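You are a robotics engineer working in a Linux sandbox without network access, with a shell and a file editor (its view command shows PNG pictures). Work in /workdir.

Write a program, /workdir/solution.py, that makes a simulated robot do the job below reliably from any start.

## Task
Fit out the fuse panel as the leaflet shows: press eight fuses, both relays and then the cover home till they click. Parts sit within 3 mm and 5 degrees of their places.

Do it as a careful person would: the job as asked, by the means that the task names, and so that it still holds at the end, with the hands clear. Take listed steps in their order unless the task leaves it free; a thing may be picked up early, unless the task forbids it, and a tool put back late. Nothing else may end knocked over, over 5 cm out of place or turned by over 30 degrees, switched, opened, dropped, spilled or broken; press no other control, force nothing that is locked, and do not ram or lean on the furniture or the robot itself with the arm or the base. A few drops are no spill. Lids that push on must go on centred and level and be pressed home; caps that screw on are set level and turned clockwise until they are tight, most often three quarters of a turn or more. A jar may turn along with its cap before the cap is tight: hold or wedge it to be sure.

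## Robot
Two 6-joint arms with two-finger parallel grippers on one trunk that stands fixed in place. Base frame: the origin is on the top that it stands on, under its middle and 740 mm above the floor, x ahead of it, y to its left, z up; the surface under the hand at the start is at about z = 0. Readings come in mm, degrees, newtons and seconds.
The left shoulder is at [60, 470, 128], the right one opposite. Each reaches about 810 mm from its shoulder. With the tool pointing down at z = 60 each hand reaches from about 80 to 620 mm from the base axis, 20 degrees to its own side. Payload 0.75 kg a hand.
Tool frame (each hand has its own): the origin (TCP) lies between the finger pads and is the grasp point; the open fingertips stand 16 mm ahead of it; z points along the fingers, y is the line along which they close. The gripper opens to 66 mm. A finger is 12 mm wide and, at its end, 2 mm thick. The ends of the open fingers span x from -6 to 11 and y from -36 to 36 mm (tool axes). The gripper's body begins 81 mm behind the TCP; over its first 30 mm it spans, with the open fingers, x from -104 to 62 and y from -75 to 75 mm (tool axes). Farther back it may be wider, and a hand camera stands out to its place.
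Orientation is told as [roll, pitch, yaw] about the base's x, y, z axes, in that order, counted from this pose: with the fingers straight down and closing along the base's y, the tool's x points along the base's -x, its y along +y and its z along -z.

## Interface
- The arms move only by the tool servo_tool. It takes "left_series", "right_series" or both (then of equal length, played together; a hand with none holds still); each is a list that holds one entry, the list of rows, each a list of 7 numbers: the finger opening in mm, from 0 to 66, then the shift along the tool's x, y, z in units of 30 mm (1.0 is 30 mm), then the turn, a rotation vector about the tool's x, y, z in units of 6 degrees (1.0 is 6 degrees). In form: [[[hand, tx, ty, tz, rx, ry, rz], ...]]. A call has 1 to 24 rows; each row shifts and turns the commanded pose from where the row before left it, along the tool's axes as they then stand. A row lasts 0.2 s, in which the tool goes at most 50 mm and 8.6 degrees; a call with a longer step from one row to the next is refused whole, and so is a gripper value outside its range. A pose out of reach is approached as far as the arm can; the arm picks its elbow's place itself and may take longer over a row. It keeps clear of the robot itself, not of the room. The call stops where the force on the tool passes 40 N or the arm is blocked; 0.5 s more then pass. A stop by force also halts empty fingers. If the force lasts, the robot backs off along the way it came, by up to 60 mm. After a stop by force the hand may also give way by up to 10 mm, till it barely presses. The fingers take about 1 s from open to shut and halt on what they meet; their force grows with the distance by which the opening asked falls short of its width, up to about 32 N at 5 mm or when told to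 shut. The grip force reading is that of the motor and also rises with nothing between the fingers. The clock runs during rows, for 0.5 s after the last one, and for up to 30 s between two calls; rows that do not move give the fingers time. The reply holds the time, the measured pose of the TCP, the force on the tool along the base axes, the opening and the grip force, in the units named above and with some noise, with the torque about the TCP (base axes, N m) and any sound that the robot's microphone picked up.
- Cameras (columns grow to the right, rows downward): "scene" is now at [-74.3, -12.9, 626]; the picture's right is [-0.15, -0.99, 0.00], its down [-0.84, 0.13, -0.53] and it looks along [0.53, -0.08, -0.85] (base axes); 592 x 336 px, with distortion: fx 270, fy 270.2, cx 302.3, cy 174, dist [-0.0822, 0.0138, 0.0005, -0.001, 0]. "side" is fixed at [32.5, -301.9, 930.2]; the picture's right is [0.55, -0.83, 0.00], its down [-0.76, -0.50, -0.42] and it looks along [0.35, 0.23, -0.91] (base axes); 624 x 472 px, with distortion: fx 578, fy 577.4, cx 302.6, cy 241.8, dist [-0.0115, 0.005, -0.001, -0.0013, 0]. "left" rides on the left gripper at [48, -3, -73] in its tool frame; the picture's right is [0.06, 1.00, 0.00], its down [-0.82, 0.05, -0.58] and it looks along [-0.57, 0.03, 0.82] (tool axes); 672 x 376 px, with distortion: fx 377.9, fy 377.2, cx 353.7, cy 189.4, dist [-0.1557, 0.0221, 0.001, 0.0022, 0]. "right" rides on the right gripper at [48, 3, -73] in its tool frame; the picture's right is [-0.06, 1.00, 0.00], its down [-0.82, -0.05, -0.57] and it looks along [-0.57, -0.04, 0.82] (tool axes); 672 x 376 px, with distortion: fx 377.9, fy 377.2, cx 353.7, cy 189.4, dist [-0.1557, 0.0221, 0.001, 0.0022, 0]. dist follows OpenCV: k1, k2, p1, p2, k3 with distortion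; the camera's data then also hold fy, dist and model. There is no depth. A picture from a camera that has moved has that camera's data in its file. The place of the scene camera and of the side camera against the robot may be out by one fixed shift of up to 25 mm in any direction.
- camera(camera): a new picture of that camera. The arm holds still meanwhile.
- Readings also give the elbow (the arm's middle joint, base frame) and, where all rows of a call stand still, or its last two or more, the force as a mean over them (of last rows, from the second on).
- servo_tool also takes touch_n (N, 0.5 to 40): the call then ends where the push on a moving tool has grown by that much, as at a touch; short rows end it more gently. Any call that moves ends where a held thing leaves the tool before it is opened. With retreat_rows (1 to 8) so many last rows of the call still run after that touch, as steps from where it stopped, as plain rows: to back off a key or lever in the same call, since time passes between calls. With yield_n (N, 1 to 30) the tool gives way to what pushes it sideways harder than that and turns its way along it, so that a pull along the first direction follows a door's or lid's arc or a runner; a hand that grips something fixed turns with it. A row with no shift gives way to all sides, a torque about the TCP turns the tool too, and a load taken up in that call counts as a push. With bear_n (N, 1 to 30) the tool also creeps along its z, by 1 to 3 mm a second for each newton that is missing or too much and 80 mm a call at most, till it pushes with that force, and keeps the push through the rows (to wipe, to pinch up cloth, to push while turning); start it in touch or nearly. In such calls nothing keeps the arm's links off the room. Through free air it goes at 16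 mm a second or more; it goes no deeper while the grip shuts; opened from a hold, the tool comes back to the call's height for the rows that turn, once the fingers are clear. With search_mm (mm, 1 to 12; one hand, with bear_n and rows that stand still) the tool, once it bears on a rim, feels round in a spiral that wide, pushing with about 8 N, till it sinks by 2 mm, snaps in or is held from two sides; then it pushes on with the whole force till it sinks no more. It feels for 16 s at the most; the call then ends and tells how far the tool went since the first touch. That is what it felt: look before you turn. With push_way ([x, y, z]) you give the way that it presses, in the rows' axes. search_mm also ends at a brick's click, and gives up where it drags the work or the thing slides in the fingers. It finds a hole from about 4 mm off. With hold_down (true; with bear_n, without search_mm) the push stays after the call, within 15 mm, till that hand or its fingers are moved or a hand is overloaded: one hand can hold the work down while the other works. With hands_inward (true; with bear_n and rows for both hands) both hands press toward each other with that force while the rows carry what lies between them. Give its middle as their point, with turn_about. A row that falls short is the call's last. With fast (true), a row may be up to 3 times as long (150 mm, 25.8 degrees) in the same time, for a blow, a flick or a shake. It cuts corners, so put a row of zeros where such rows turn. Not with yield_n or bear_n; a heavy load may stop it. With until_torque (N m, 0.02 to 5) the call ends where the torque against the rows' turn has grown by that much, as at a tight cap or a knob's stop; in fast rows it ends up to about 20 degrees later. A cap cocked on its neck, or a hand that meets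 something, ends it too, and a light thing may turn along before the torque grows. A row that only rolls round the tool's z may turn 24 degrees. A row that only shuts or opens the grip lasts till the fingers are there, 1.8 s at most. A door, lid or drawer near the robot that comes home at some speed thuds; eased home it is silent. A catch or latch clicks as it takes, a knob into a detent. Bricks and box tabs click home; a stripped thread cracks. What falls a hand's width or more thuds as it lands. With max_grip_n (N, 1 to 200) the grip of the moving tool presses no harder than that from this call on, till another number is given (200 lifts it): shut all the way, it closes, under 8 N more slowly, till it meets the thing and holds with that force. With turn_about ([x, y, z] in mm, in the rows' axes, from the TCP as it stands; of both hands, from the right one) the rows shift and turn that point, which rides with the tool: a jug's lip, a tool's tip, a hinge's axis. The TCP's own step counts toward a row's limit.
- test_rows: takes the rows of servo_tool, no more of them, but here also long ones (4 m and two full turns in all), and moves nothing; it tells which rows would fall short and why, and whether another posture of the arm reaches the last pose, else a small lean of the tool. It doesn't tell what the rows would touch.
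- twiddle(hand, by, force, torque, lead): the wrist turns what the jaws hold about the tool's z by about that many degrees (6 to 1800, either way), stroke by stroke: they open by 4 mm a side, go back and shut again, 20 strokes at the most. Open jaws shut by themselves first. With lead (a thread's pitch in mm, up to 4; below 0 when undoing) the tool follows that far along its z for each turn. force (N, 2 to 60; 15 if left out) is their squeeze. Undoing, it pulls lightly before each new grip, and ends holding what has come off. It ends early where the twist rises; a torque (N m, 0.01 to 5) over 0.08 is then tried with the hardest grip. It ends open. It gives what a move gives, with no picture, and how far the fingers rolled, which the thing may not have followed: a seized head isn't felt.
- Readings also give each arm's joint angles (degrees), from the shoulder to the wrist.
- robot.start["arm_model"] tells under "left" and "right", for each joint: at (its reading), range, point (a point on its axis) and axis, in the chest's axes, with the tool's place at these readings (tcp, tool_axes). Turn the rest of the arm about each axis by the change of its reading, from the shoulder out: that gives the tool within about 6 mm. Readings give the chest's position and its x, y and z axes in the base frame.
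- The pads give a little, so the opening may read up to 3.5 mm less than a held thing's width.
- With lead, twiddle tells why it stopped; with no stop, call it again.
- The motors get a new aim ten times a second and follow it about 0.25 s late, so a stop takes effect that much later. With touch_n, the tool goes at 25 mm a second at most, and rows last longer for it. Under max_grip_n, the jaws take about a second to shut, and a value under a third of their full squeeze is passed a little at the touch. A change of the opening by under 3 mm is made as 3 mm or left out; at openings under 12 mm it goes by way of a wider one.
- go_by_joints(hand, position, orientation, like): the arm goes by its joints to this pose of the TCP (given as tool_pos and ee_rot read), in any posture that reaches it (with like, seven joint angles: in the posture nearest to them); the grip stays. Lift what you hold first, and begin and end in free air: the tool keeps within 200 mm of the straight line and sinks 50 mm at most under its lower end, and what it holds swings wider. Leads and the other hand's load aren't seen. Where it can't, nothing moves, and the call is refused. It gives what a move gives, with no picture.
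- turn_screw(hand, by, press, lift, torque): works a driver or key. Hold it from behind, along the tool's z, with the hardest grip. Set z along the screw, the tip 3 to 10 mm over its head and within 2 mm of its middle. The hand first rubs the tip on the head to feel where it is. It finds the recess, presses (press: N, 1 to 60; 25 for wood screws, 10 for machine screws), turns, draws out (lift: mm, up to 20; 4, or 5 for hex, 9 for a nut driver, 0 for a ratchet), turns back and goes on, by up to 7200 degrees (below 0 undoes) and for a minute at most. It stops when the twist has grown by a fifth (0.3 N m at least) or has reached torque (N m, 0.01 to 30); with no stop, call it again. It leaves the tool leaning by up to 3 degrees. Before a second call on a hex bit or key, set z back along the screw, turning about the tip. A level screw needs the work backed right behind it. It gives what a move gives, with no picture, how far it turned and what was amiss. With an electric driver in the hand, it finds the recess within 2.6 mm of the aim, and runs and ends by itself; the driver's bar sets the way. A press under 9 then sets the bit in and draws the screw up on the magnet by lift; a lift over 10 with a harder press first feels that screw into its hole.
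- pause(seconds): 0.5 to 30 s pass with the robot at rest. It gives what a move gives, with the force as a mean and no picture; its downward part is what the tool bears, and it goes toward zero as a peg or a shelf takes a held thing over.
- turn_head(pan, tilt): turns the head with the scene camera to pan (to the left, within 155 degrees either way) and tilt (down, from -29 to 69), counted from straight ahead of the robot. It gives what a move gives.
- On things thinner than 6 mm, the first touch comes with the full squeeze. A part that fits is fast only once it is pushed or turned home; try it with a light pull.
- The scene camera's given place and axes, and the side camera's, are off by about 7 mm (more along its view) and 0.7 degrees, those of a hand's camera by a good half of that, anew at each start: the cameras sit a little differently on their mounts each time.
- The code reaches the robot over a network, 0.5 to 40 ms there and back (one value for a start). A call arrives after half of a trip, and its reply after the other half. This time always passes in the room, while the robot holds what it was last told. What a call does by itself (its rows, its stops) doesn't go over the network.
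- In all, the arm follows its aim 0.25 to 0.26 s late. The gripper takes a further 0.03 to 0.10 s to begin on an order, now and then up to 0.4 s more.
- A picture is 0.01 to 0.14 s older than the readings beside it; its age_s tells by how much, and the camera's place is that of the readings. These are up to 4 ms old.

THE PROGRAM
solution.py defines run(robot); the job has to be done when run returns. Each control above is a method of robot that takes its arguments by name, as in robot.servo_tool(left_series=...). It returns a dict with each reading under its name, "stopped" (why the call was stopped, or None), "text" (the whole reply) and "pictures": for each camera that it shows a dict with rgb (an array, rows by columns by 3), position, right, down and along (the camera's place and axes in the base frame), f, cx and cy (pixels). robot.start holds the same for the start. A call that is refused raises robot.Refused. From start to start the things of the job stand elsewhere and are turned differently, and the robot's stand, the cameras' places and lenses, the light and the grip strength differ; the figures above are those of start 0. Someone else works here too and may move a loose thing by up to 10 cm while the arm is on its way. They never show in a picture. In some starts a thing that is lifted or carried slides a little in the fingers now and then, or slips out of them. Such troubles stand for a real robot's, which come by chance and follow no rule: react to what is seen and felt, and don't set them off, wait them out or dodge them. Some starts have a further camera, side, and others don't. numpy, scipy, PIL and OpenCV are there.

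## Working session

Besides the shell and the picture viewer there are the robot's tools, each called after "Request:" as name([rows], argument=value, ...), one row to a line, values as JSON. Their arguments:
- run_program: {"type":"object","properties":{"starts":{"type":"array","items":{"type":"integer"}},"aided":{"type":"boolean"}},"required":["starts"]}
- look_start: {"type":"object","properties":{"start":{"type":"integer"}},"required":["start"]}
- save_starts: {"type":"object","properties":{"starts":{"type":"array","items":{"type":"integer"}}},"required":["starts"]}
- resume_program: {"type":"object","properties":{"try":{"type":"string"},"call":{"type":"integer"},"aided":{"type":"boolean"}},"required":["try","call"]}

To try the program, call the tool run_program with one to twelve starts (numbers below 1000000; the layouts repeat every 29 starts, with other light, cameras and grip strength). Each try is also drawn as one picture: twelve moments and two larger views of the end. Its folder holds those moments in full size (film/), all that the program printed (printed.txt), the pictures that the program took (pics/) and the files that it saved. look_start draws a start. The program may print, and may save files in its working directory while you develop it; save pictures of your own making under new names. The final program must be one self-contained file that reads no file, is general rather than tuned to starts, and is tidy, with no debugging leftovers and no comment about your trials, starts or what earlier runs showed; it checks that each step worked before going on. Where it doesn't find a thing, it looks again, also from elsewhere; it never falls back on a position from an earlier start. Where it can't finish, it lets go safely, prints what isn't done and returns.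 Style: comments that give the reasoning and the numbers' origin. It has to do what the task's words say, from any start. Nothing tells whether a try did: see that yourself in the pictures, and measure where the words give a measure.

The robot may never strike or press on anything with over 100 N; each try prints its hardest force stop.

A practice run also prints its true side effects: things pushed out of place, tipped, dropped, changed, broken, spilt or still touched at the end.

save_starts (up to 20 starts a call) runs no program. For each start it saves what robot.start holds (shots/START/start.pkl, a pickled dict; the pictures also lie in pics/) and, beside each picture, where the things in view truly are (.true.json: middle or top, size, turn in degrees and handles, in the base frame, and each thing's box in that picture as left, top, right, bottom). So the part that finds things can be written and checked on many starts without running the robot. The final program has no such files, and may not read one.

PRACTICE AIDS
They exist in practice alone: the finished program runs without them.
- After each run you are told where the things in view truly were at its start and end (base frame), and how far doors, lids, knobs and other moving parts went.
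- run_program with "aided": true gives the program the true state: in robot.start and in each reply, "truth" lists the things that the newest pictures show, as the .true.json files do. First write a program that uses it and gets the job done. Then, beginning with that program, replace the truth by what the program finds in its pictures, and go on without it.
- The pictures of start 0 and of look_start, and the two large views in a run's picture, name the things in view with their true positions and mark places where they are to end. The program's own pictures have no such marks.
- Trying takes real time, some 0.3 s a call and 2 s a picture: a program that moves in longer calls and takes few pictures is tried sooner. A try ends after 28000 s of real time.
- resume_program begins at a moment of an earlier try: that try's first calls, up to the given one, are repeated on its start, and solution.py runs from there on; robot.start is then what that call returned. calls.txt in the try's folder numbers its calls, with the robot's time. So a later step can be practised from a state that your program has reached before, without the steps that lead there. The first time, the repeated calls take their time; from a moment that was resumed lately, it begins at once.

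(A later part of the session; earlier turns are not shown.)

```bash
cd /workdir && cat src/g_room.py src/h_plan.py src/i_ready.py
```

```text
# ---------------------------------------------------------------- the things, and room for the hand

def skin(box, spacing):
    """Points on the faces of a box."""
    axes = [np.linspace(low, high, 2 + int((high - low) / spacing)) for low, high in box]
    points = np.array(np.meshgrid(*axes)).reshape(3, -1).T
    return points[(points[..., None] == np.array(box)).any((1, 2))]


class Shape:
    """A part's own frame starts in the middle of its head: x runs to the pins, y along its width."""

    def __init__(self, boxes, length, pins, head, seated, leeway):
        self.head = corners_of(((0, 0), (-head[0], head[0]), (-head[1], head[1])))  # what stands out on the head's face
        self.pins = pins  # y of a pin's middle, half its width, and z of its outer face
        self.solids, self.seated = [corners_of(box) for box in boxes], seated  # seated: the head's height at home
        self.body = np.c_[np.min(boxes, axis=(0, 2)), np.max(boxes, axis=(0, 2))]
        self.whole = np.array([(0, length), *self.body[1:]])
        self.middle, self.half = self.body.mean(1), np.ptp(self.body, axis=1) / 2
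        self.take_gap = 2 * self.half[1] + 14  # the opening with which the hand comes down on it
        self.leave_gap = 2 * self.half[1] + leeway  # in the socket it leaves the fingers midway to the next part
        reach = pins[0] + pins[1]
        self.points = np.vstack([skin(self.body, 5), skin(((self.body[0, 1], length), (-reach, reach), (-pins[2], pins[2])), 4)])


# Sizes from outlines in close pictures; the fuse is the standard blade type, with a rim on its head.
# A relay's head bears a white label.
FUSE = Shape([((0, 2.2), (-9.55, 9.55), (-2.46, 2.46)), ((2.2, 12.1), (-9.27, 9.27), (-2.42, 2.42))],
             length=18.8, pins=(4.6, 2.6, 0.3), head=(9.7, 2.65), seated=49.4, leeway=9)
RELAY = Shape([((0, 22), (-11, 11), (-7.12, 7.12)), ((22, 24.2), (-10.97, 10.97), (-7.5, 7.5))],
              length=31.0, pins=(3.95, 1.55, 4.0), head=(8.07, 4.63), seated=61.3, leeway=15)

TABLE = grid((-290, 350), (-460, 340), 20, 0).reshape(-1, 3)  # where the job's things may lie
LEVELS = 0, 10, 18, 28, 40  # the table, the board, the holder, the panel's tier and its plate
HOLDER = ((-115, 115), (-45, 45), (0, 18))
COVER = ((-98, 98), (-55, 55), (0, 42))
COVER_HANDLE = ((-21.7, 21.7), (-5.8, 5.8), (42, 56))
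HANDLE_TOP = COVER_HANDLE[2][1]
LEAFLET_FACE = pose(rot(Y * 28 * DEG))
LEAFLET = ((0, 170), (-210, 210), (0, 301))  # its face, and all that lies behind it


def shape_of(name):
    return RELAY if name == "relay" else FUSE


class Part:
    def __init__(self, name, p):
        self.name, self.pose = name, p
        self.shape = shape_of(name)
        self.home = False

    @property
    def middle(self):
        return apply(self.pose, self.shape.middle)


# The rest of the hand, measured like FINGER: rails, camera, the motor that stands out behind, and the wrist.
HAND_BODY = np.vstack([skin(box, 19) for box in (
    ((-26, 26), (-76, 76), (-118, -86)), ((40, 70), (-18, 18), (-115, -86)), ((-140, -80), (-27, 27), (-168, -112)),
    ((-108, 58), (-30, 30), (-130, -97)), ((-50, 35), (-36, 36), (-250, -130)))])


def hand_skin(gap):
    """Points on the hand, and the room that each needs: the farther from the tips, the less sure it is."""
    depths = vec(0, 2, 4, 7, 10, 14, 18, 23, 29, 36, 44, 53, 63, 74, 85)
    x0, x1, inner, outer = (np.interp(depths, FINGER[:, 0], column) for column in FINGER.T[1:])
    fingers = [np.c_[x0 + share * (x1 - x0), way * (gap / 2 + y), -depths]
               for share in (0, 0.33, 0.67, 1) for y in (inner, outer) for way in (-1, 1)]
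    points = np.vstack(fingers + [HAND_BODY])
    return points, 0.7 - 0.045 * points[:, 2]


def distances(points, blocks):
    """From each point to the nearest of some (pose, box) blocks; below 0 inside one."""
    frames = np.array([p for p, _ in blocks], np.float32)
    boxes = np.array([box for _, box in blocks], np.float32)
    local = (np.float32(points) - frames[:, None, :3, 3]) @ frames[:, :3, :3]
    beyond = np.maximum(boxes[:, None, :, 0] - local, local - boxes[:, None, :, 1])
    return (norm(np.maximum(beyond, 0)) + np.minimum(beyond.max(-1), 0)).min(0)


def hidden(eye, points, blocks):
    """Whether one of the blocks stands between the eye and each point."""
    frames, boxes = np.array([p for p, _ in blocks]), np.array([box for _, box in blocks])
    start = (eye - frames[:, None, :3, 3]) @ frames[:, :3, :3]
    way = (points - eye) @ frames[:, :3, :3] + 1e-9
    a, b = (boxes[:, None, :, 0] - start) / way, (boxes[:, None, :, 1] - start) / way
    return (np.maximum(np.minimum(a, b).max(-1), 0) < np.minimum(np.maximum(a, b).min(-1), 1)).any(0)


class Room:
    """What stands on the table, in the panel's frame."""

    def __init__(self, panel):
        self.robot_base = inv(panel)
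        self.parts = []
        self.holder = self.cover = None
        self.duds = []  # places where something looked like a part but was none
        self.awkward = []  # places where a part was laid down but could then not be taken
        self.tried = []  # hand poses since the last part went home: a grip that led nowhere is not repeated
        self.last_seen = {}  # by name: where to look first for a thing that has gone missing
        self.leaflet = flat_pose(140, 0, 0)  # the middle of its foot; till it is measured, keep well clear

    def surroundings(self):
        """What stands round the work, as (pose, box) blocks."""
        here = np.eye(4)
        blocks = [(self.robot_base, ((-55, 55), (-55, 55), (0, 130))), (self.robot_base, ((-40, 40), (-40, 40), (0, 700)))]
        blocks += [(self.robot_base, ((-60, 165), (y - 110, y + 110), (0, 70))) for y in (-470, 470)]  # the arms' feet
        blocks += [(self.leaflet @ LEAFLET_FACE, LEAFLET), (here, ((372, 470), (-900, 900), (0, 900)))]  # and the wall
        blocks += [(here, ((57, 75), (y - 8, y + 8), (0, 28))) for y in (-30, 30)]  # the panel's two terminal posts
        # Other work stands on both sides. Left: a tray of parts, a food mill and its leaflet. Right: a cake on a slate.
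        boxes = [((-120, 140), (316, 460), (0, 50)), ((-120, 175), (362, 900), (0, 135)), ((175, 372), (385, 900), (0, 270)),
                 ((-155, -25), (-575, -346), (0, 9)), ((-127, -53), (-550, -370), (0, 70)), ((-260, 372), (-900, -575), (0, 70))]
        return blocks + [(here, box) for box in boxes]

    def tops(self):
        """The panel's three steps and the holder: what a part may lie on."""
        blocks = [(np.eye(4), ((-x, x), (-y, y), (0, z))) for (x, y), z in ((BOARD, 10), (TIER, 28), (PLATE, PLATE_TOP))]
        return blocks + [(self.holder, HOLDER)] * (self.holder is not None)

    def top_under(self, point):
        return max([0] + [box[2][1] for p, box in self.tops() if within(apply(inv(p), point), 0, (box[0][1], box[1][1]))])

    def props(self):
        """What a part may lean on."""
        return self.tops() + [(part.pose, part.shape.body) for part in self.parts if part.home]

    def fixtures(self):
        spares = self.holder, ((-105, 105), (-32, 32), (0, 29))  # spare fuses stand 10 mm out of its slots
        return self.surroundings() + self.tops() + [spares] * (self.holder is not None)

    def blocks(self, without=None):
        blocks = self.fixtures() + [(part.pose, part.shape.whole) for part in self.parts if part is not without]
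        if self.cover is not None and without is not COVER:
            blocks += [(self.cover, COVER), (self.cover, COVER_HANDLE)]
        return blocks

    def clearance(self, arm, hand, gap, without=None, load=np.zeros((0, 3))):
        """Room to spare round the hand, the forearm and `load` (points in the hand's frame)."""
        points, needs = hand_skin(gap)
        wrist, elbow = apply(hand, (0, 0, -216)), apply(arm.base, arm.chain.elbow(arm.joints_for(hand)))
        body = apply(hand, points)
        table = (body[:, 2] - needs)[points[:, 2] < -20].min()
        points = np.vstack([body, np.linspace(wrist, elbow, 9), apply(hand, load)])
        needs = np.r_[needs, np.full(9, 45), np.zeros(len(load))]
        return min(table + 3, (distances(points, self.blocks(without)) - needs).min())

    def table_colour(self, view):
        """The colour of the bare table in a view; None if too little of it shows."""
        bare = TABLE[(distances(TABLE, self.blocks()) > 8) & ~hidden(view.pose[:3, 3], TABLE + Z, self.blocks())]
        pixels = view.project(bare)
        pixels = pixels[view.shows(pixels)]
        return np.percentile(read_at(view.rgb, pixels[None])[0], 60, axis=0) + 1 if len(pixels) > 8 else None

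    def lacks(self, name):
        if name == "cover":
            return self.cover is None
        return sum(part.name == name for part in self.parts) < sum(socket[0] == name for socket in SOCKETS)

    def loose(self, name):
        return [part for part in self.parts if part.name == name and not part.home]

    def lose(self, thing, place, why):
        """Strike off a part or the cover, to be looked for round that place; returns the setback."""
        if thing is COVER:
            self.cover, self.last_seen["cover"] = None, place
        else:
            self.parts.remove(thing)
            self.last_seen[thing.name] = place
        return Setback(why)

    def allows(self, arm, hand, gap, without=None, margin=4 * DEG):
        """Whether the arm can come straight down onto this pose, and no hand has just been there in vain."""
        alike = (norm((hand - other)[:3, 3]) < 6 and np.abs((hand * other)[:3, 1:3].sum(0)).min() > np.cos(20 * DEG)
                 for other in self.tried)
        return (not any(alike) and all(arm.chain.margin(arm.joints_for(shifted(hand, Z * up))) > margin for up in (0, 60))
                and all(self.clearance(arm, shifted(hand, Z * up), gap, without) > 0 for up in (0, 25, 60, 100)))

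# ---------------------------------------------------------------- planning

HOVER = 1.2  # tips that rub on the table drag the hand aside when they shut
TRAVEL_HEIGHT = 115.0  # tips over the cover, the cake and the seated relays, with the arm's sag to spare


def raised(arm, hand, height):
    """Joint values up a vertical line to that height, as far as the arm can follow it."""
    path = [arm.joints_for(hand)]
    least = min(DEG, arm.chain.margin(path[0]) - DEG)  # a joint that is at its stop already may stay there
    for up in np.arange(20, height - hand[2, 3] + 20, 20):
        q = arm.joints_for(shifted(hand, Z * up))
        if arm.chain.margin(q) < least or np.abs(q - path[-1]).max() > 30 * DEG:
            break
        path.append(q)
    return path


def spaced(corners):
    """Joint values along straight ways between the corners, so close that no part of the arm jumps 40 mm."""
    levers = vec(650, 600, 450, 200, 230, 150)
    return np.vstack([np.linspace(a, b, 2 + int(norm((b - a) * levers) / 30))[1:] for a, b in zip(corners, corners[1:])])


def travel(arm, room, goal, gap=None):
    """Rise, swing across by the joints, and come down to `goal`."""
    height = TRAVEL_HEIGHT - min([0, *(arm.load @ goal[2, :3])])
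    up, down = raised(arm, arm.hand_at(arm.aim), height), raised(arm, goal, height)[::-1]
    ends = np.array([up[-1], down[0]])
    least = min(DEG, min(map(arm.chain.margin, ends)) - DEG)
    # The soft arm trails up to 20 mm below its aim. Only where nothing else will do is that left out.
    for wanted, sag in ((22, 20), (8, 20), (8, 0)):
        # Where the straight swing would graze something, the shoulder first lifts and the elbow draws in;
        # near the robot's mast the waist turns outward as well.
        for out, (lift, tuck) in product((0, 15), ((0, 0), (7, 0), (14, 14), (15, 0), (25, 15), (35, 35), (25, -5), (48, 38))):
            vias = ends + vec(out * np.sign(arm.chain.shoulder[1]), -lift, tuck, 0, 0, 0) * DEG
            if min(map(arm.chain.margin, vias)) < least:
                continue
            path = spaced([ends[0], *vias, ends[1]])
            # The ends may have to be near something; the room that is asked for grows with the way from them.
            from_end = 25 * np.minimum(np.arange(len(path)), np.arange(len(path))[::-1])
            if all(room.clearance(arm, shifted(arm.hand_at(q), -Z * sag), OPEN, arm.held, arm.load) > min(wanted, 0.2 * way)
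                   for q, way in zip(path, from_end) if way > 25):
                if (wanted, sag) != (22, 20): dbg('  TIGHT', wanted, sag, out, lift, tuck)  #D
                arm.play(up[1:])
                arm.play([ends[0], *(vias if lift else []), ends[1], *down], gap)
                return
    raise Setback("no free way for the arm")


def upright_grip(shape, tilt):
    """The hand in a lying part's frame, leaning back over its head by `tilt`, camera side down.

    Turned by a right angle, the part stands upright with the camera looking down on its head. The
    lower corner of the tips sits just over the table; the other one stays clear of the plate.
    """
    corner = vec(0.8 if shape is FUSE else 6.0, 0, max(HOVER - shape.half[2], -3.5))
    return pose(pointing_down(0, -tilt), corner + TIP_HALF * vec(np.cos(tilt), 0, np.sin(tilt)))


def seat_of(shape, x, y):
    """A part's pose in its socket, with the side that lay on top toward the robot."""
    return pose(np.column_stack([-Z, -Y, -X]), (x, y, shape.seated))


def opening(width, slack):
    return min(width + 2 * slack, OPEN)


def free_spots(room, part):
    """Places with open table round them, the nearest to the panel first: the model is best there."""
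    spots = grid((-250, 150), (-330, 250), 20, 8).reshape(-1, 3)
    spots = spots[distances(spots, room.blocks(part)) > 26]
    for place in room.awkward:
        spots = spots[norm(spots - place) > 30]
    return spots[np.argsort(norm(spots))] * vec(1, 1, 0)


def takeable(arm, room, part, lying, grip, margin):
    """Whether the hand fits there, with nothing between its low camera and the part's head."""
    if not room.allows(arm, lying @ grip, part.shape.take_gap, part, margin):
        return False
    sight = np.linspace((lying @ grip @ inv(arm.tips))[:3, 3], lying[:3, 3], 15)
    return distances(sight, room.blocks(part)).min() > 13


def open_places(room, part):
    """Yield poses, flat on the table and turned every way, in which a part would lie free."""
    for spot in free_spots(room, part):
        for heading in np.arange(0, 360, 15) * DEG:
            yield flat_pose(*spot[:2], heading, part.shape.half[2]) @ pose(place=-part.shape.middle)


def stagings(arm, room, part, grip):
    """Yield poses, flat on the table, from which the arm can take the part with that upright grip."""
    # The part never lands exactly as planned, so the take must also work a little off.
    offs = [np.zeros(6)] + [vec(3 * a, 3 * b, 0, 0, 0, 6 * DEG * c) for a, b, c in product((-1, 1), repeat=3)]
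    for margin in (14 * DEG, 7 * DEG):
        for lying in open_places(room, part):
            if all(takeable(arm, room, part, nudged(lying, off), grip, margin) for off in offs):
                yield lying


def fetch_grips(part):
    """Ways to pinch a part as it lies, the surest first: (hand, opening)."""
    shape, axes = part.shape, part.pose[:3, :3]
    corners = apply(part.pose, corners_of(shape.whole))
    flat = abs(axes[2, 2]) > 0.8
    options = []
    for axis, cost in ((1, 0), (0, 3), (2, 5)):  # across its width, end to end, across its thickness
        if abs(axes[2, axis]) > 0.72:
            continue
        square = np.arctan2(axes[1, axis], axes[0, axis])
        for skew in (0, 12, -12, 24, -24, 36, -36):
            across = rot(Z * (square + skew * DEG)) @ X
            extent = corners @ across
            centre = part.middle + across * ((extent.max() + extent.min()) / 2 - part.middle @ across)
            lowest = max(corners[:, 2].min() + HOVER, centre[2] - 5)
            for side in (-90, 90):
                for lean in vec(0, 15, -15, 30, -30, 45, -45) * DEG:
                    turned = pointing_down(square + (skew + side) * DEG, lean)
                    for rise in np.arange(0, corners[:, 2].max() - lowest - 3.5, 4):
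                        hand = pose(turned, (*centre[:2], lowest + rise + TIP_HALF * abs(np.sin(lean))))
                        for slack, tight in ((6, 0), (3.5, 2), (2, 4)):
                            options.append((cost + abs(skew) / 3 + abs(lean) * 3 * flat + rise / 3 + tight,
                                            hand, opening(np.ptp(extent), slack)))
    options.sort(key=lambda option: option[0])
    return [option[1:] for option in options]


def laid_down(shape, hand, held, lying):
    """The hand's pose that lays a held part as nearly as it can in the pose `lying`.

    The hand only swings about its closing line, till its camera or its motor nears the table:
    a part topples the rest of the way.
    """
    line = hand[:3, 1]
    lean = np.arctan2(np.cross(-Z, hand[:3, 2]) @ line, -hand[2, 2])
    flat = [np.arctan2(np.cross(up, Z) @ line, up[2]) for up in (held[:3, 2], -held[:3, 2])]
    possible = np.clip(flat, -48 * DEG - lean, 32 * DEG - lean)
    swing = rot(line * possible[np.abs(possible - flat).argmin()])
    turn = rot(Z * (yaw_of(lying) - yaw_of(swing @ held[:3, :3]))) @ swing
    move = pose(turn, apply(lying, shape.middle) - turn @ apply(held, shape.middle))
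    ends = np.vstack([apply(move @ held, corners_of(shape.whole)), apply(move @ hand, TIP_HALF * np.array([X, -X]))])
    return shifted(move @ hand, Z * (0.5 - ends[:, 2].min()))


def vantages(arm, room, target, distance, leans=(35, 22, 48, 8, -6), stride=15):
    """Hand poses in reach, well over the table, from which the camera looks straight at a point."""
    for lean in vec(*leans) * DEG:  # at 35 degrees the camera looks straight down
        for yaw in np.arange(0, 360, stride) * DEG:
            camera = pose(pointing_down(yaw, lean)) @ inv(arm.tips)
            hand = pose(pointing_down(yaw, lean), target - camera[:3, 2] * distance - camera[:3, 3])
            if (arm.chain.margin(arm.joints_for(hand)) > 5 * DEG and room.clearance(arm, hand, OPEN) > 15
                    and all(norm(hand[:3, 3] - place) > 50 for place in arm.unreached)):
                yield hand


def look_from(arm, room, hand):
    arm.unreached.append(hand[:3, 3])  # a setback on the way leaves it on the list
    travel(arm, room, hand, OPEN)
    arm.unreached.pop()
    arm.rest()
    return arm.look()


def watch(arm, room, target, distance, unlike=()):
    """Take a picture of a point, as steeply as may be and 30 degrees from each of the views `unlike`."""
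    others = [(target - view.pose[:3, 3]) / norm(target - view.pose[:3, 3]) for view in unlike]
    options = []
    for reach in (distance, 1.4 * distance):
        for hand in vantages(arm, room, target, reach):
            camera = hand @ inv(arm.tips)
            apart = np.arccos(np.clip(max([0.87] + [camera[:3, 2] @ other for other in others]), -1, 1))
            ring = target + np.vstack([np.eye(3), -np.eye(3)[:2]]) * vec(10, 10, 3)
            options.append((4 * camera[2, 2] - 5 * apart + 0.3 * np.abs(arm.joints_for(hand) - arm.q).max() + 2 * reach / distance
                            + hidden(camera[:3, 3], ring, room.fixtures()).sum(), hand))
    return look_from(arm, room, min(options, key=lambda option: option[0])[1]) if options else None

# ---------------------------------------------------------------- getting an arm ready

def park(arm, room):
    """Take the hand up and out to its own side, ahead of its shoulder."""
    place = arm.chain.shoulder * vec(0, 1, 0) + vec(290, 0, 270)
    hand = arm.hand_at(arm.chain.joints(pose(pointing_down(), place)))
    if norm(hand[:3, 3] - arm.hand[:3, 3]) > 50:
        travel(arm, room, hand, OPEN)


def next_vantage(arm, room, visited):
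    """A pose that shows the panel's labels, from a posture as unlike the visited ones as possible."""
    hands = [hand for distance in (220, 280) for hand in vantages(arm, room, Z * PLATE_TOP, distance)]
    if not hands:
        arm.unreached.clear()
        raise Setback("the camera does not get over the panel")
    blank = arm.framed(arm.robot.start["pictures"][arm.side], OPEN)
    words = np.c_[WORDS[:, :2], np.full(len(WORDS), PLATE_TOP)]
    # The first view is aimed with the roughest model, so it should show the labels with room round them.
    shown = np.array([[np.min([blank.shows(blank.project(words + off, hand @ inv(arm.tips)))
                               for off in reach * np.array([X, -X, Y, -Y])], axis=0).sum() for reach in (11, 25)]
                      for hand in hands])
    joints = np.array([arm.joints_for(hand) for hand in hands])
    novelty = np.min([norm((joints - q) * vec(3, 3, 3, 1, 1, 0.5)) for q in visited] + [np.full(len(hands), 9)], axis=0)
    if arm.sightings:
        return hands[np.argmax(novelty * (shown[:, 0] >= min(10, shown[:, 0].max() - 2)))]
    return hands[np.argmax(shown.sum(1) * np.minimum(novelty, 1))]


def calibrate(arm, room):
    """Fit the arm's model to six views of the panel, and measure the tips."""
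    visited = [q for q, _ in arm.sightings]
    for _ in range(14):
        if len(arm.sightings) >= 6:
            break
        view = look_from(arm, room, next_vantage(arm, room, visited))
        visited.append(arm.q)
        agree = fit_camera(view, (10, 3 * DEG), (True, True, False, False)) if arm.sightings else 0
        if agree < 8:
            view.pose = arm.camera_at(arm.q)
            agree = lock_on(view) - 4
        if agree >= 8:
            arm.learn(view)
    if len(arm.sightings) < 4:
        raise Setback("the panel's labels were not seen clearly")
    # The tips show against bare table, which is all round the panel; a few views make sure of it.
    side = np.sign(arm.chain.shoulder[1])
    for count, (x, y) in enumerate([(-170, 120), (-190, 20), (-140, 210), (120, 160), (-170, -80), (120, 60)]):
        view = watch(arm, room, vec(x, side * y, 0), 260)
        if count >= 1 and view and arm.find_tips(view):
            return
    raise Setback("the fingertips were not seen clearly")
```

```bash
cd /workdir && cat src/j_parts.py src/k_locate.py src/l_fixtures.py src/m_survey.py
```

```text
# ---------------------------------------------------------------- telling the parts apart

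# What makes a patch worth a closer look, against the table's grey: the span of hues in degrees, and
# the least chroma. Wood has the hue of orange, but under half its chroma.
COLOURS = {"red": (-15, 9, 0.25), "brown": (9, 25, 0.13), "orange": (25, 41, 0.44), "yellow": (41, 65, 0.3),
           "green": (105, 165, 0.18), "blue": (-165, -118, 0.25)}


def hue_and_chroma(tone):
    red, green, blue = np.moveaxis(tone, -1, 0)
    return np.arctan2(0.866 * (green - blue), red - (green + blue) / 2) / DEG, np.ptp(tone, axis=-1)


def colour_of(face, views):
    """The name of a fuse, by a grid of points on one of its faces in some close views.

    With the pictures' gamma undone, glare adds the same to each channel and leaves hue and chroma
    alone. Brown, which is only a dark orange, then has a chroma of 0.3, the others of 0.7 to 2.
    """
    hue, chroma = hue_and_chroma(np.median([view.sample(view.tone, face) ** 2.2 for view in views], axis=(0, 1, 2)))
    hues = {"red": -1, "orange": 20, "yellow": 46, "green": 129, "blue": -131}
    return "brown" if chroma < 0.55 and abs(hue) < 90 else min(hues, key=lambda name: abs(hues[name] - hue))


def body_layer(name, view):
    """What fit_outline needs to find a part's edges: its own hue, or for a relay its darkness."""
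    if name == "relay":
        return view, 1.1 - view.tone.mean(2), 0.05, RELAY.solids
    own = np.mean(COLOURS[name][:2]) * DEG
    return view, view.tone @ np.float32(np.cos(own - vec(0, 120, 240) * DEG)), 0.04, FUSE.solids


def head_layer(name, view):
    """The same for the face of its head alone: a relay's label is white, a fuse outshines the panel."""
    if name == "relay":
        return view, view.tone.mean(2), 0.05, [RELAY.head]
    return view, body_layer(name, view)[1] + 0.5 * view.tone.max(2), 0.045, [FUSE.head]


def painted(view, blocks, grow):
    """A mask of the pixels that show some blocks, each made larger by `grow`."""
    mask = np.zeros(view.clear.shape, np.uint8)
    for p, box in blocks:
        points = apply(p, skin(np.array(box) + vec(-grow, grow), 25))
        local = apply(inv(view.pose), points)
        points = points[local[:, 2] > 0.45 * norm(local)]
        if len(points) > 2:
            cv2.fillConvexPoly(mask, cv2.convexHull(view.project(points).round().astype(np.int32)), 1)
    return mask > 0


class Blob:
    """A patch of a part's colour: where its line of sight comes to rest, and how large it is there."""

    def __init__(self, name, view, contour, room):
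        self.name, self.view = name, view
        self.rim = cv2.convexHull(contour)[:, 0]
        self.rays = view.rays(self.rim)[:, :2].astype(np.float32)
        moments = cv2.moments(self.rays * 1000)
        self.ray = view.pose[:3, :3] @ vec(moments["m10"] / moments["m00"], moments["m01"] / moments["m00"], 1000) / 1000
        half = shape_of(name).half[2]
        # It lies on the highest top that is under its line of sight.
        self.level = max(level for level in LEVELS if level <= room.top_under(self.at(level + half)))
        self.point = self.at(self.level + half)

    def at(self, height):
        eye = self.view.pose[:3, 3]
        return eye + self.ray * (height - eye[2]) / min(self.ray[2], -0.05)

    def sides(self, point):
        """Its least and greatest side in mm, if it were at that point."""
        return np.sort(cv2.minAreaRect(self.rays * 1000)[1]) / 1000 * apply(inv(self.view.pose), point)[2]


def blobs_in(view, room):
    """All patches that may be a loose part, and the dark bars that may be the cover's handle."""
    scale = view.focal[0] / view.pose[2, 3]  # pixels to the mm
    hue, chroma = hue_and_chroma(cv2.GaussianBlur(view.tone, (0, 0), 0.7))
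    masks = [(name, (hue > low) & (hue <= high) & (chroma > least), chroma + 0.05) for name, (low, high, least) in COLOURS.items()]
    grey = cv2.blur(view.tone.max(2), (2, 2))
    table = np.where(painted(view, room.tops()[1:], 2.5) | (view.clear < 1), np.float32(1), grey)
    ground = np.minimum(cv2.morphologyEx(table, cv2.MORPH_CLOSE, np.ones((int(45 * scale),) * 2)), 1.1)  # wipes out a relay
    # A relay in the board's shadow only stands out at a darker level.
    masks += [("relay", (table < share * ground) & (chroma < 0.13), 1 / (grey + 0.02)) for share in 0.66 * 0.88 ** np.arange(9)]
    inside = cv2.erode(view.clear, np.ones((5, 5)), borderValue=0)
    blobs = []
    for name, mask, strength in masks:
        size = int((3 if name == "relay" else 1.2) * scale + 2) | 1
        mask = cv2.morphologyEx(np.uint8(mask), cv2.MORPH_OPEN, np.ones((size, size)))
        for contour in cv2.findContours(mask, cv2.RETR_EXTERNAL, cv2.CHAIN_APPROX_NONE)[0]:
            rim = np.float32(contour[:, 0])
            if cv2.contourArea(contour) < 25 or read_at(inside, rim[None]).mean() < 0.85:
                continue
            outward = (rim - rim.mean(0)) / (norm(rim - rim.mean(0))[:, None] + 1e-6)
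            inner, outer, beyond = (np.log(read_at(strength, (rim + way * outward)[None]) + 1e-3) for way in (-2, 2.5, 7))
            blob = Blob(name, view, contour, room)
            blob.sharp = np.median(inner - outer - np.clip(outer - beyond, 0, 0.15)) > 0.3  # unlike a shadow
            short, long = blob.sides(blob.point)
            if name == "relay" and blob.sharp and abs(blob.sides(blob.at(HANDLE_TOP))[1] - 48) < 9 and 7 < short < 30:
                blob.name, blob.point = "cover", blob.at(HANDLE_TOP - 3)
            elif not ((12 < short < 34 and 18 < long < 40) if name == "relay" else (blob.sharp and 2.5 < short < 20 and 11 < long < 26)):
                continue
            if (within(blob.point, TABLE.mean(0)[:2], np.ptp(TABLE, axis=0)[:2] / 2 + 40)
                    and not hidden(view.pose[:3, 3], blob.point[None], room.surroundings())[0]
                    and all(other.name != blob.name or norm(other.point - blob.point) > 10 or blob.sharp > other.sharp for other in blobs)):
                blobs.append(blob)
    return blobs

# ---------------------------------------------------------------- how a part lies

# Heading, pitch and roll in degrees: a part rests on one of its faces, or leans about one of its edges.
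RESTING = [(heading, *tip) for heading in range(0, 180, 3) for tip in ((0, 0), (90, 0), (0, 90))]
LEANING = [(heading, *tip) for heading in range(0, 180, 5) for angle in (-65, -52, -40, -28, -16, 16, 28, 40, 52, 65)
           for tip in ((angle, 0), (0, angle))]


def match_turns(name, view, centre, axes):
    """Slide the outline of the part's body, turned in each of many ways, over the picture's edges.

    Returns for each turn how well it fits at best (0 to 1), and the pixel of its middle there.
    """
    half, reach = shape_of(name).half, 60 + int(20 * view.focal[0] / norm(centre - view.pose[:3, 3]))
    middle = view.project(centre).round()
    window = middle + grid((-reach, reach), (-reach, reach), 1, 0)[..., :2]
    _, image, floor, _ = body_layer(name, view)
    patch = read_at(image, window)
    if name == "relay":  # in the shade its edges are faint, but as large a share of the light
        patch = -0.5 * np.log(np.maximum(1.1 - patch, 0.02))
    slope = -np.stack(np.gradient(cv2.GaussianBlur(patch, (0, 0), 0.9) - cv2.GaussianBlur(patch, (0, 0), 3)), -1)
    ways = np.arange(24) * 15 * DEG
    facing = np.maximum(slope @ np.array([np.cos(ways), np.sin(ways)]) / (norm(slope)[..., None] + 1e-9), 0) ** 6
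    maps = np.moveaxis(facing, -1, 0) * norm(slope) / (norm(slope) + 0.15 * floor) * read_at(view.clear, window)
    either = maps + np.roll(maps, 12, axis=0)  # edges between faces, and a relay's against deep shade, go either way
    maps = np.float32([np.maximum(maps, either * (0.7 if name == "relay" else 0)), either]).ravel()

    # A box shows six edges between a face that is seen and one that is not, and three between seen faces.
    seen = np.sign((view.pose[:3, 3] - centre) @ axes + 1e-9) * half
    ends = np.array([[seen * np.roll((end, *sides), k) for end in (-1, 1)] for sides in ((1, -1), (-1, 1), (1, 1)) for k in range(3)])
    ends = view.project(centre + np.einsum("nij,eknj->neki", axes, ends)) - middle
    along = ends[:, :, 1] - ends[:, :, 0]
    normal = along[..., ::-1] * vec(1, -1)
    normal *= np.sign((normal * ends.sum(2)).sum(-1))[..., None]
    which = np.round(np.arctan2(normal[..., 1], normal[..., 0]) / (15 * DEG)).astype(int) % 24 + np.repeat((0, 0, 24), 3)
    points = (ends[:, :, :1] + along[:, :, None] * np.linspace(0.1, 0.9, 6)[:, None]).round().astype(int) + reach
    size = 2 * reach + 1
    index = (which[..., None] * size + points[..., 0]) * size + points[..., 1]
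    slides = grid((-15, 15), (-15, 15), 1, 0)[..., :2].reshape(-1, 2).astype(int)
    lengths = norm(along) * np.repeat((1, 1, 0.4), 3)
    weights = np.repeat(lengths / lengths.sum(1, keepdims=True) / 6, 6, axis=1)
    scores = np.array([weight @ maps[rows.reshape(-1, 1) + slides @ (size, 1)] for weight, rows in zip(weights, index)])
    return scores.max(1), view.project(centre) + slides[scores.argmax(1)]


def pin_contrast(shape, view, p):
    """How clearly two bright or dark pins, with a gap between, stand out of the part's foot."""
    middle, half, height = shape.pins
    side = np.sign(apply(inv(p), view.pose[:3, 3])[2])
    along = np.linspace(shape.body[0, 1] + 2, shape.whole[0, 1] - 1.2, 5)
    strips = apply(p, [[(x, y, side * height) for x in along] for y in (-middle - half - 1.6, -middle, 0, middle, middle + half + 1.6)])
    if not view.shows(view.project(strips.reshape(-1, 3))).all():
        return 0.0
    level = view.sample(view.tone, strips).mean(1)
    steps = level[[1, 1, 3, 3]] - level[[0, 2, 2, 4]]
    typical = steps.mean(0)
    return max(np.sort(steps @ typical)[:2].mean() / (norm(typical) * np.sqrt(3) + 1e-6), 0) / level.mean()


def locate(name, sights, level, props):
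    """A part's pose from close sights (view, rough middle), lying on that level among `props`.

    Returns the pose, how well its outline fits, and by how much the pins favour this way round.
    """
    shape, rough = shape_of(name), sights[0][1]
    turns = RESTING + LEANING * bool(distances(rough[None], props)[0] < shape.whole[0, 1] * 0.7 + 4)
    axes = Rotation.from_euler("ZYX", turns, degrees=True).as_matrix()
    matches = [match_turns(name, *sight, axes) for sight in sights]
    fit = np.mean([scores for scores, _ in matches], axis=0)
    merit = fit + 0.04 * (axes[:, 2, 2] > 0.999)  # nearly all parts lie flat
    options = []
    for _ in range(10):
        k = merit.argmax()
        for turned in (axes[k], axes[k] @ rot(Z * np.pi)):  # the body looks the same from both ends
            height = level - ((shape.points - shape.middle) @ turned[2]).min()
            # The views disagree by a mm or two, and more if the height is wrong; the steeper ones depend less on it.
            points = np.array([view.hit(pixels[k], height) for (view, _), (_, pixels) in zip(sights, matches)])
            middle = np.average(points, axis=0, weights=[view.pose[2, 2] ** 8 + 1e-9 for view, _ in sights])
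            p = pose(turned, middle - turned @ shape.middle)
            pins = sum(pin_contrast(shape, view, shifted(p, point - middle)) for (view, _), point in zip(sights, points))
            # It can neither be inside a prop nor lean on thin air, and a fuse stands on its blades only in a slot.
            apart = distances(apply(p, shape.points), props).min()
            on_blades = shape is FUSE and turned[2, 0] < -0.99 and not level
            odd = max(-apart - 1.5, (apart - 2.5) * (k >= len(RESTING)), 3 * on_blades, 0)
            doubt = 0.06 * min(odd, 3) + 0.02 * norm(points - points.mean(0)).mean()
            options.append((merit[k] + 0.3 * min(pins, 0.35) - doubt, p, fit[k], pins))
        merit[np.abs((axes * axes[k]).sum(1)).min(1) > np.cos(14 * DEG)] = -1
    _, best, quality, pins = max(options, key=lambda option: option[0])
    rival = max([0] + [other for _, p, fits, other in options if p[:3, 0] @ best[:3, 0] < 0.3 and fits > quality - 0.15])
    return best if best[2, 2] >= 0 else best @ pose(rot(X * np.pi)), quality, pins - rival

# ---------------------------------------------------------------- the holder and the leaflet

# The holder's two rows of slots, five for fuses and one for a relay: middles and half sizes.
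SLOTS = [((x, y), (3, 10)) for x in (-92, -56, -20, 16, 52) for y in (-21, 21)] + [((94, y), (7, 9)) for y in (-21, 21)]

# The leaflet's drawing "from above" is a dark rectangle on the white card.
DRAWING = apply(LEAFLET_FACE, corners_of(((0, 0), (-193.7, -56.2), (26, 110.5))))


def find_holder(views, room):
    """Lay all pictures flat at the height of its top, and slide a drawing of its slots over them."""
    def best_fit(frame, spans, step, yaws):
        half = np.full(2, 120.0) if np.ptp(yaws) > 1 else vec(120, 50)
        area = apply(frame, grid(*(spans + np.c_[-half, half]), step, HOLDER[2][1]))
        ink, count = 0, 1e-3
        for view in views:
            light = view.sample(cv2.GaussianBlur(view.rgb.mean(2), (0, 0), 0.7), area) + 8
            usable = view.sample(view.clear * ~painted(view, room.tops()[:3], 5), area) > 0.99
            light[~usable] = 8
            ground = cv2.morphologyEx(light, cv2.MORPH_CLOSE, np.ones((int(22 / step) | 1,) * 2))
            ink, count = ink + np.clip(np.log(ground / light), 0, 0.6) * usable, count + usable
        stencil, fits = grid(*np.c_[-half, half], step, 0), []
        for yaw in yaws:
            drawing = np.float32(np.any([within(stencil @ rot(Z * yaw), *slot) for slot in SLOTS], axis=0))
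            scores = cv2.matchTemplate(np.float32(ink / count), cv2.GaussianBlur(drawing, (0, 0), 1.5 / step), cv2.TM_CCOEFF_NORMED)
            place = spans[:, 0] + step * np.array(np.unravel_index(scores.argmax(), scores.shape))
            fits.append((scores.max(), frame @ flat_pose(*place, yaw)))
        return max(fits, key=lambda fit: fit[0])

    score, rough = best_fit(np.eye(4), np.c_[TABLE.min(0), TABLE.max(0)][:2], 2.5, np.arange(-90, 90, 2.5) * DEG)
    fits = [best_fit(rough @ flat_pose(0, 0, turn), np.tile((-14, 14), (2, 1)), 0.7, np.arange(-3, 3.1, 0.4) * DEG)
            for turn in (0, np.pi)]
    score, found = max(fits, key=lambda fit: fit[0])
    return found if score > 0.4 else None


def find_leaflet(views, guess):
    """The pose of the leaflet's foot, from its drawing; None if that is not seen near the guess."""
    layers = [(view, 1 - view.rgb[..., 2] / np.percentile(view.rgb[view.clear > 0][:, 2], 85), 0.1, [DRAWING]) for view in views]
    ring = np.array([DRAWING.mean(0) + share * (corner + way * (other - corner) - DRAWING.mean(0)) for share in (0.85, 1.15)
                     for corner, other in zip(DRAWING[[0, 1, 3, 2]], DRAWING[[1, 3, 2, 0]]) for way in np.arange(0, 1, 0.1)])
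    shifts = grid((-80, 80), (-80, 80), 4, 0).reshape(-1, 1, 3)
    scores = sum((view.sample(dark * view.clear, apply(guess, ring + shifts))
                  - 0.35 * view.sample(view.clear, apply(guess, ring + shifts))) @ np.repeat((1, -1), 40) for view, dark, *_ in layers)
    start = nudged(guess, np.r_[shifts[scores.argmax(), 0], 0, 0, 0])
    found, shares = fit_outline(layers, start, vec(10, 10, 0.5, 0.2 * DEG, 0.2 * DEG, 8 * DEG), (14, 10, 6, 3))
    return flat_pose(*found[:2, 3], yaw_of(found)) if max(shares) > 0.3 else None


def darkness(view):
    return 1.3 - cv2.GaussianBlur(view.tone.mean(2), (0, 0), 0.7)


def fit_cover(view, prior, doubt, walls=True, reaches=(10, 7, 4, 2)):
    """Fit the cover by its dark handle and by its walls, which are a little darker than the table.

    Returns the pose and the shares of the handle's and of the walls' outline that were found.
    """
    dark = darkness(view)
    layers = [(view, dark, 0.05, [corners_of(COVER_HANDLE)]), (view, dark, 0.025, [corners_of(COVER)])]
    return fit_outline(layers[:1 + walls], prior, doubt, reaches)


def locate_cover(blob):
    """The cover's pose from a view of its handle, and how well the walls bear it out."""
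    rim = blob.view.hit(blob.rim, HANDLE_TOP - 3)[:, :2]
    middle, (length, width), angle = cv2.minAreaRect(np.float32(rim))
    doubt = vec(4, 4, 0.5, 0.2 * DEG, 0.2 * DEG, 8 * DEG)
    rough, _ = fit_cover(blob.view, flat_pose(*middle, (angle + 90 * (width > length)) * DEG), doubt, walls=False)
    found, shares = fit_cover(blob.view, rough, doubt)
    return flat_pose(*found[:2, 3], yaw_of(found)), min(shares)

# ---------------------------------------------------------------- looking over the table

def sweep(arms, room, spots, distance):
    """Yield pictures, each of as many unseen spots as may be, till all in reach have been seen."""
    unseen = np.ones(len(spots), bool)
    targets = np.unique((spots / 90).round() * 90, axis=0)
    for arm in arms:
        blank = arm.framed(arm.robot.start["pictures"][arm.side], OPEN)
        margin = int(2 * 14 * blank.focal[0] / distance)  # so that a part on the spot shows whole
        blank.clear = cv2.erode(blank.clear, np.ones((margin, margin)), borderValue=0)
        hands, shown = [], []
        for target in targets:
            for hand in vantages(arm, room, target, distance, (35, 15), 30):
                camera = hand @ inv(arm.tips)
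                sight = spots - camera[:3, 3]
                seen = unseen & blank.shows(blank.project(spots, camera)) & (sight[:, 2] < -0.7 * norm(sight))
                seen[seen] = ~hidden(camera[:3, 3], spots[seen], room.fixtures())
                hands.append(hand)
                shown.append(seen)
        joints = np.array([arm.joints_for(hand) for hand in hands])
        while hands:
            gains = (np.array(shown) & unseen).sum(1)
            if gains.max() < max(3, 0.03 * unseen.sum()):
                break
            park_others(arms, arm, room)
            choice = (gains / (2 + np.abs(joints - arm.q).max(1))).argmax()
            unseen &= ~shown[choice]
            yield look_from(arm, room, hands[choice])


def park_others(arms, arm, room):
    for other in arms:
        if other is not arm:
            park(other, room)


def nearest_first(arms, point):
    return sorted(arms, key=lambda arm: norm(apply(arm.base, arm.chain.shoulder) - point))


def close_look(arms, room, point, distance, unlike=()):
    """A view of a point by whichever arm gets there; None if neither does."""
    for arm in nearest_first(arms, point):
        park_others(arms, arm, room)
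        view = watch(arm, room, point, distance, unlike)
        if view:
            return view
    return None


def blob_near(view, room, name, point, reach):
    blobs = [blob for blob in blobs_in(view, room) if blob.name == name and norm(blob.point - point) < reach]
    return min(blobs, key=lambda blob: norm(blob.point - point), default=None)


def examine(arms, room, name, point, level, view=None):
    """Measure the part that seems to lie there, from up to three sides; None if it is no such part.

    A close view that is already at hand may be enough, if it leaves no doubt.
    """
    sights, enough = [], 1 if view else 2
    while len(sights) < 3:
        view = view or close_look(arms, room, point, 175, [seen for seen, _ in sights])
        if view is None:
            return None
        blob = blob_near(view, room, name, point, 10 if sights else 22)
        sights.append((view, blob.point if blob else point))
        found, quality, pins = locate(name, sights, level, room.props())
        dbg('  examine', name, len(sights), blob is not None, apply(found, shape_of(name).middle), found[2, :3], round(quality, 2), round(pins, 2))  #D
        if quality < 0.3 and len(sights) > 2 - enough:
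            return None
        point, view = apply(found, shape_of(name).middle) if quality > 0.3 else point, None
        if len(sights) >= enough and quality > 0.6 - 0.05 * len(sights) and pins > 0.12 / len(sights):
            break
    face = apply(found, grid((3, 10), (-6, 6), 1, FUSE.half[2]))
    miscalled = name != "relay" and found[2, 2] > 0.99 and colour_of(face, [seen for seen, _ in sights]) != name
    if miscalled: dbg('  MISCALLED', name, colour_of(face, [seen for seen, _ in sights]))  #D
    return Part(name, found) if quality > 0.4 and not miscalled else None


def examine_cover(arms, room, point):
    views = []
    for distance in (260, 300):
        view = close_look(arms, room, point, distance, views)
        blob = view and blob_near(view, room, "cover", point, 25)
        if blob:
            found, share = locate_cover(blob)
            dbg('  cover', found[:2, 3], yaw_of(found) / DEG, share)  #D
            if share > 0.3:
                return found
        views += [view] if view else []
    return None


def candidates_in(views, room):
    """Patches that may be something that is lacking: the cover's handle first, then the likeliest."""
    rated = []
    for blob in (blob for view in views for blob in blobs_in(view, room) if room.lacks(blob.name)):
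        if blob.name == "cover":
            rated.append((blob, locate_cover(blob)[1] - 0.2))
        else:
            _, quality, pins = locate(blob.name, [(blob.view, blob.point)], blob.level, room.props())
            rated.append((blob, quality + min(pins, 0.3) + 0.1 * blob.sharp - 0.45))

    def promise(candidate):
        blob, merit = candidate
        alike = [m for other, m in rated if other.name == blob.name and norm(other.point - blob.point) < 15]
        dud = any(norm(blob.point - place) < 15 for place in room.duds)
        return blob.name == "cover", not dud, np.mean(alike) * min(len(alike), 3) ** 0.5 + 0.01 * merit

    return [blob for blob, merit in sorted(rated, key=promise, reverse=True) if merit > -0.1]


def search(arms, room, middle, radius, distance):
    """Look over the table round a point for all that is lacking, and put what is found in the room."""
    spots = TABLE[norm((TABLE - middle)[:, :2]) < radius]
    spots = spots + np.outer([room.top_under(spot) + 4 for spot in spots], Z)
    spots = spots[distances(spots, room.surroundings()) > 3]
    if room.lacks("cover"):
        spots = np.vstack([spots, spots[::3] * vec(1, 1, 0) + Z * HANDLE_TOP])
    views = list(sweep(arms, room, spots, distance))
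    dbg('search', middle, radius, len(views))  #D
    if room.holder is None:
        room.holder = find_holder(views, room)
        dbg('holder', None if room.holder is None else room.holder[:2, 3])  #D
    tried = [(part.name, part.middle) for part in room.parts]
    for blob in candidates_in(views, room):
        if not room.lacks(blob.name) or any(name == blob.name and norm(blob.point - place) < 14 for name, place in tried):
            continue
        if blob.name == "cover":
            room.cover = found = examine_cover(arms, room, blob.point)
        elif room.cover is not None and hidden(blob.view.pose[:3, 3], blob.point[None], [(room.cover, COVER_HANDLE)])[0]:
            continue
        else:
            found = examine(arms, room, blob.name, blob.point, blob.level)
            if found and all(norm(found.middle - part.middle) > 4 for part in room.parts):
                room.parts.append(found)
                tried.append((found.name, found.middle))
        tried.append((blob.name, blob.point))
        if found is None:
            room.duds.append(blob.point)
```

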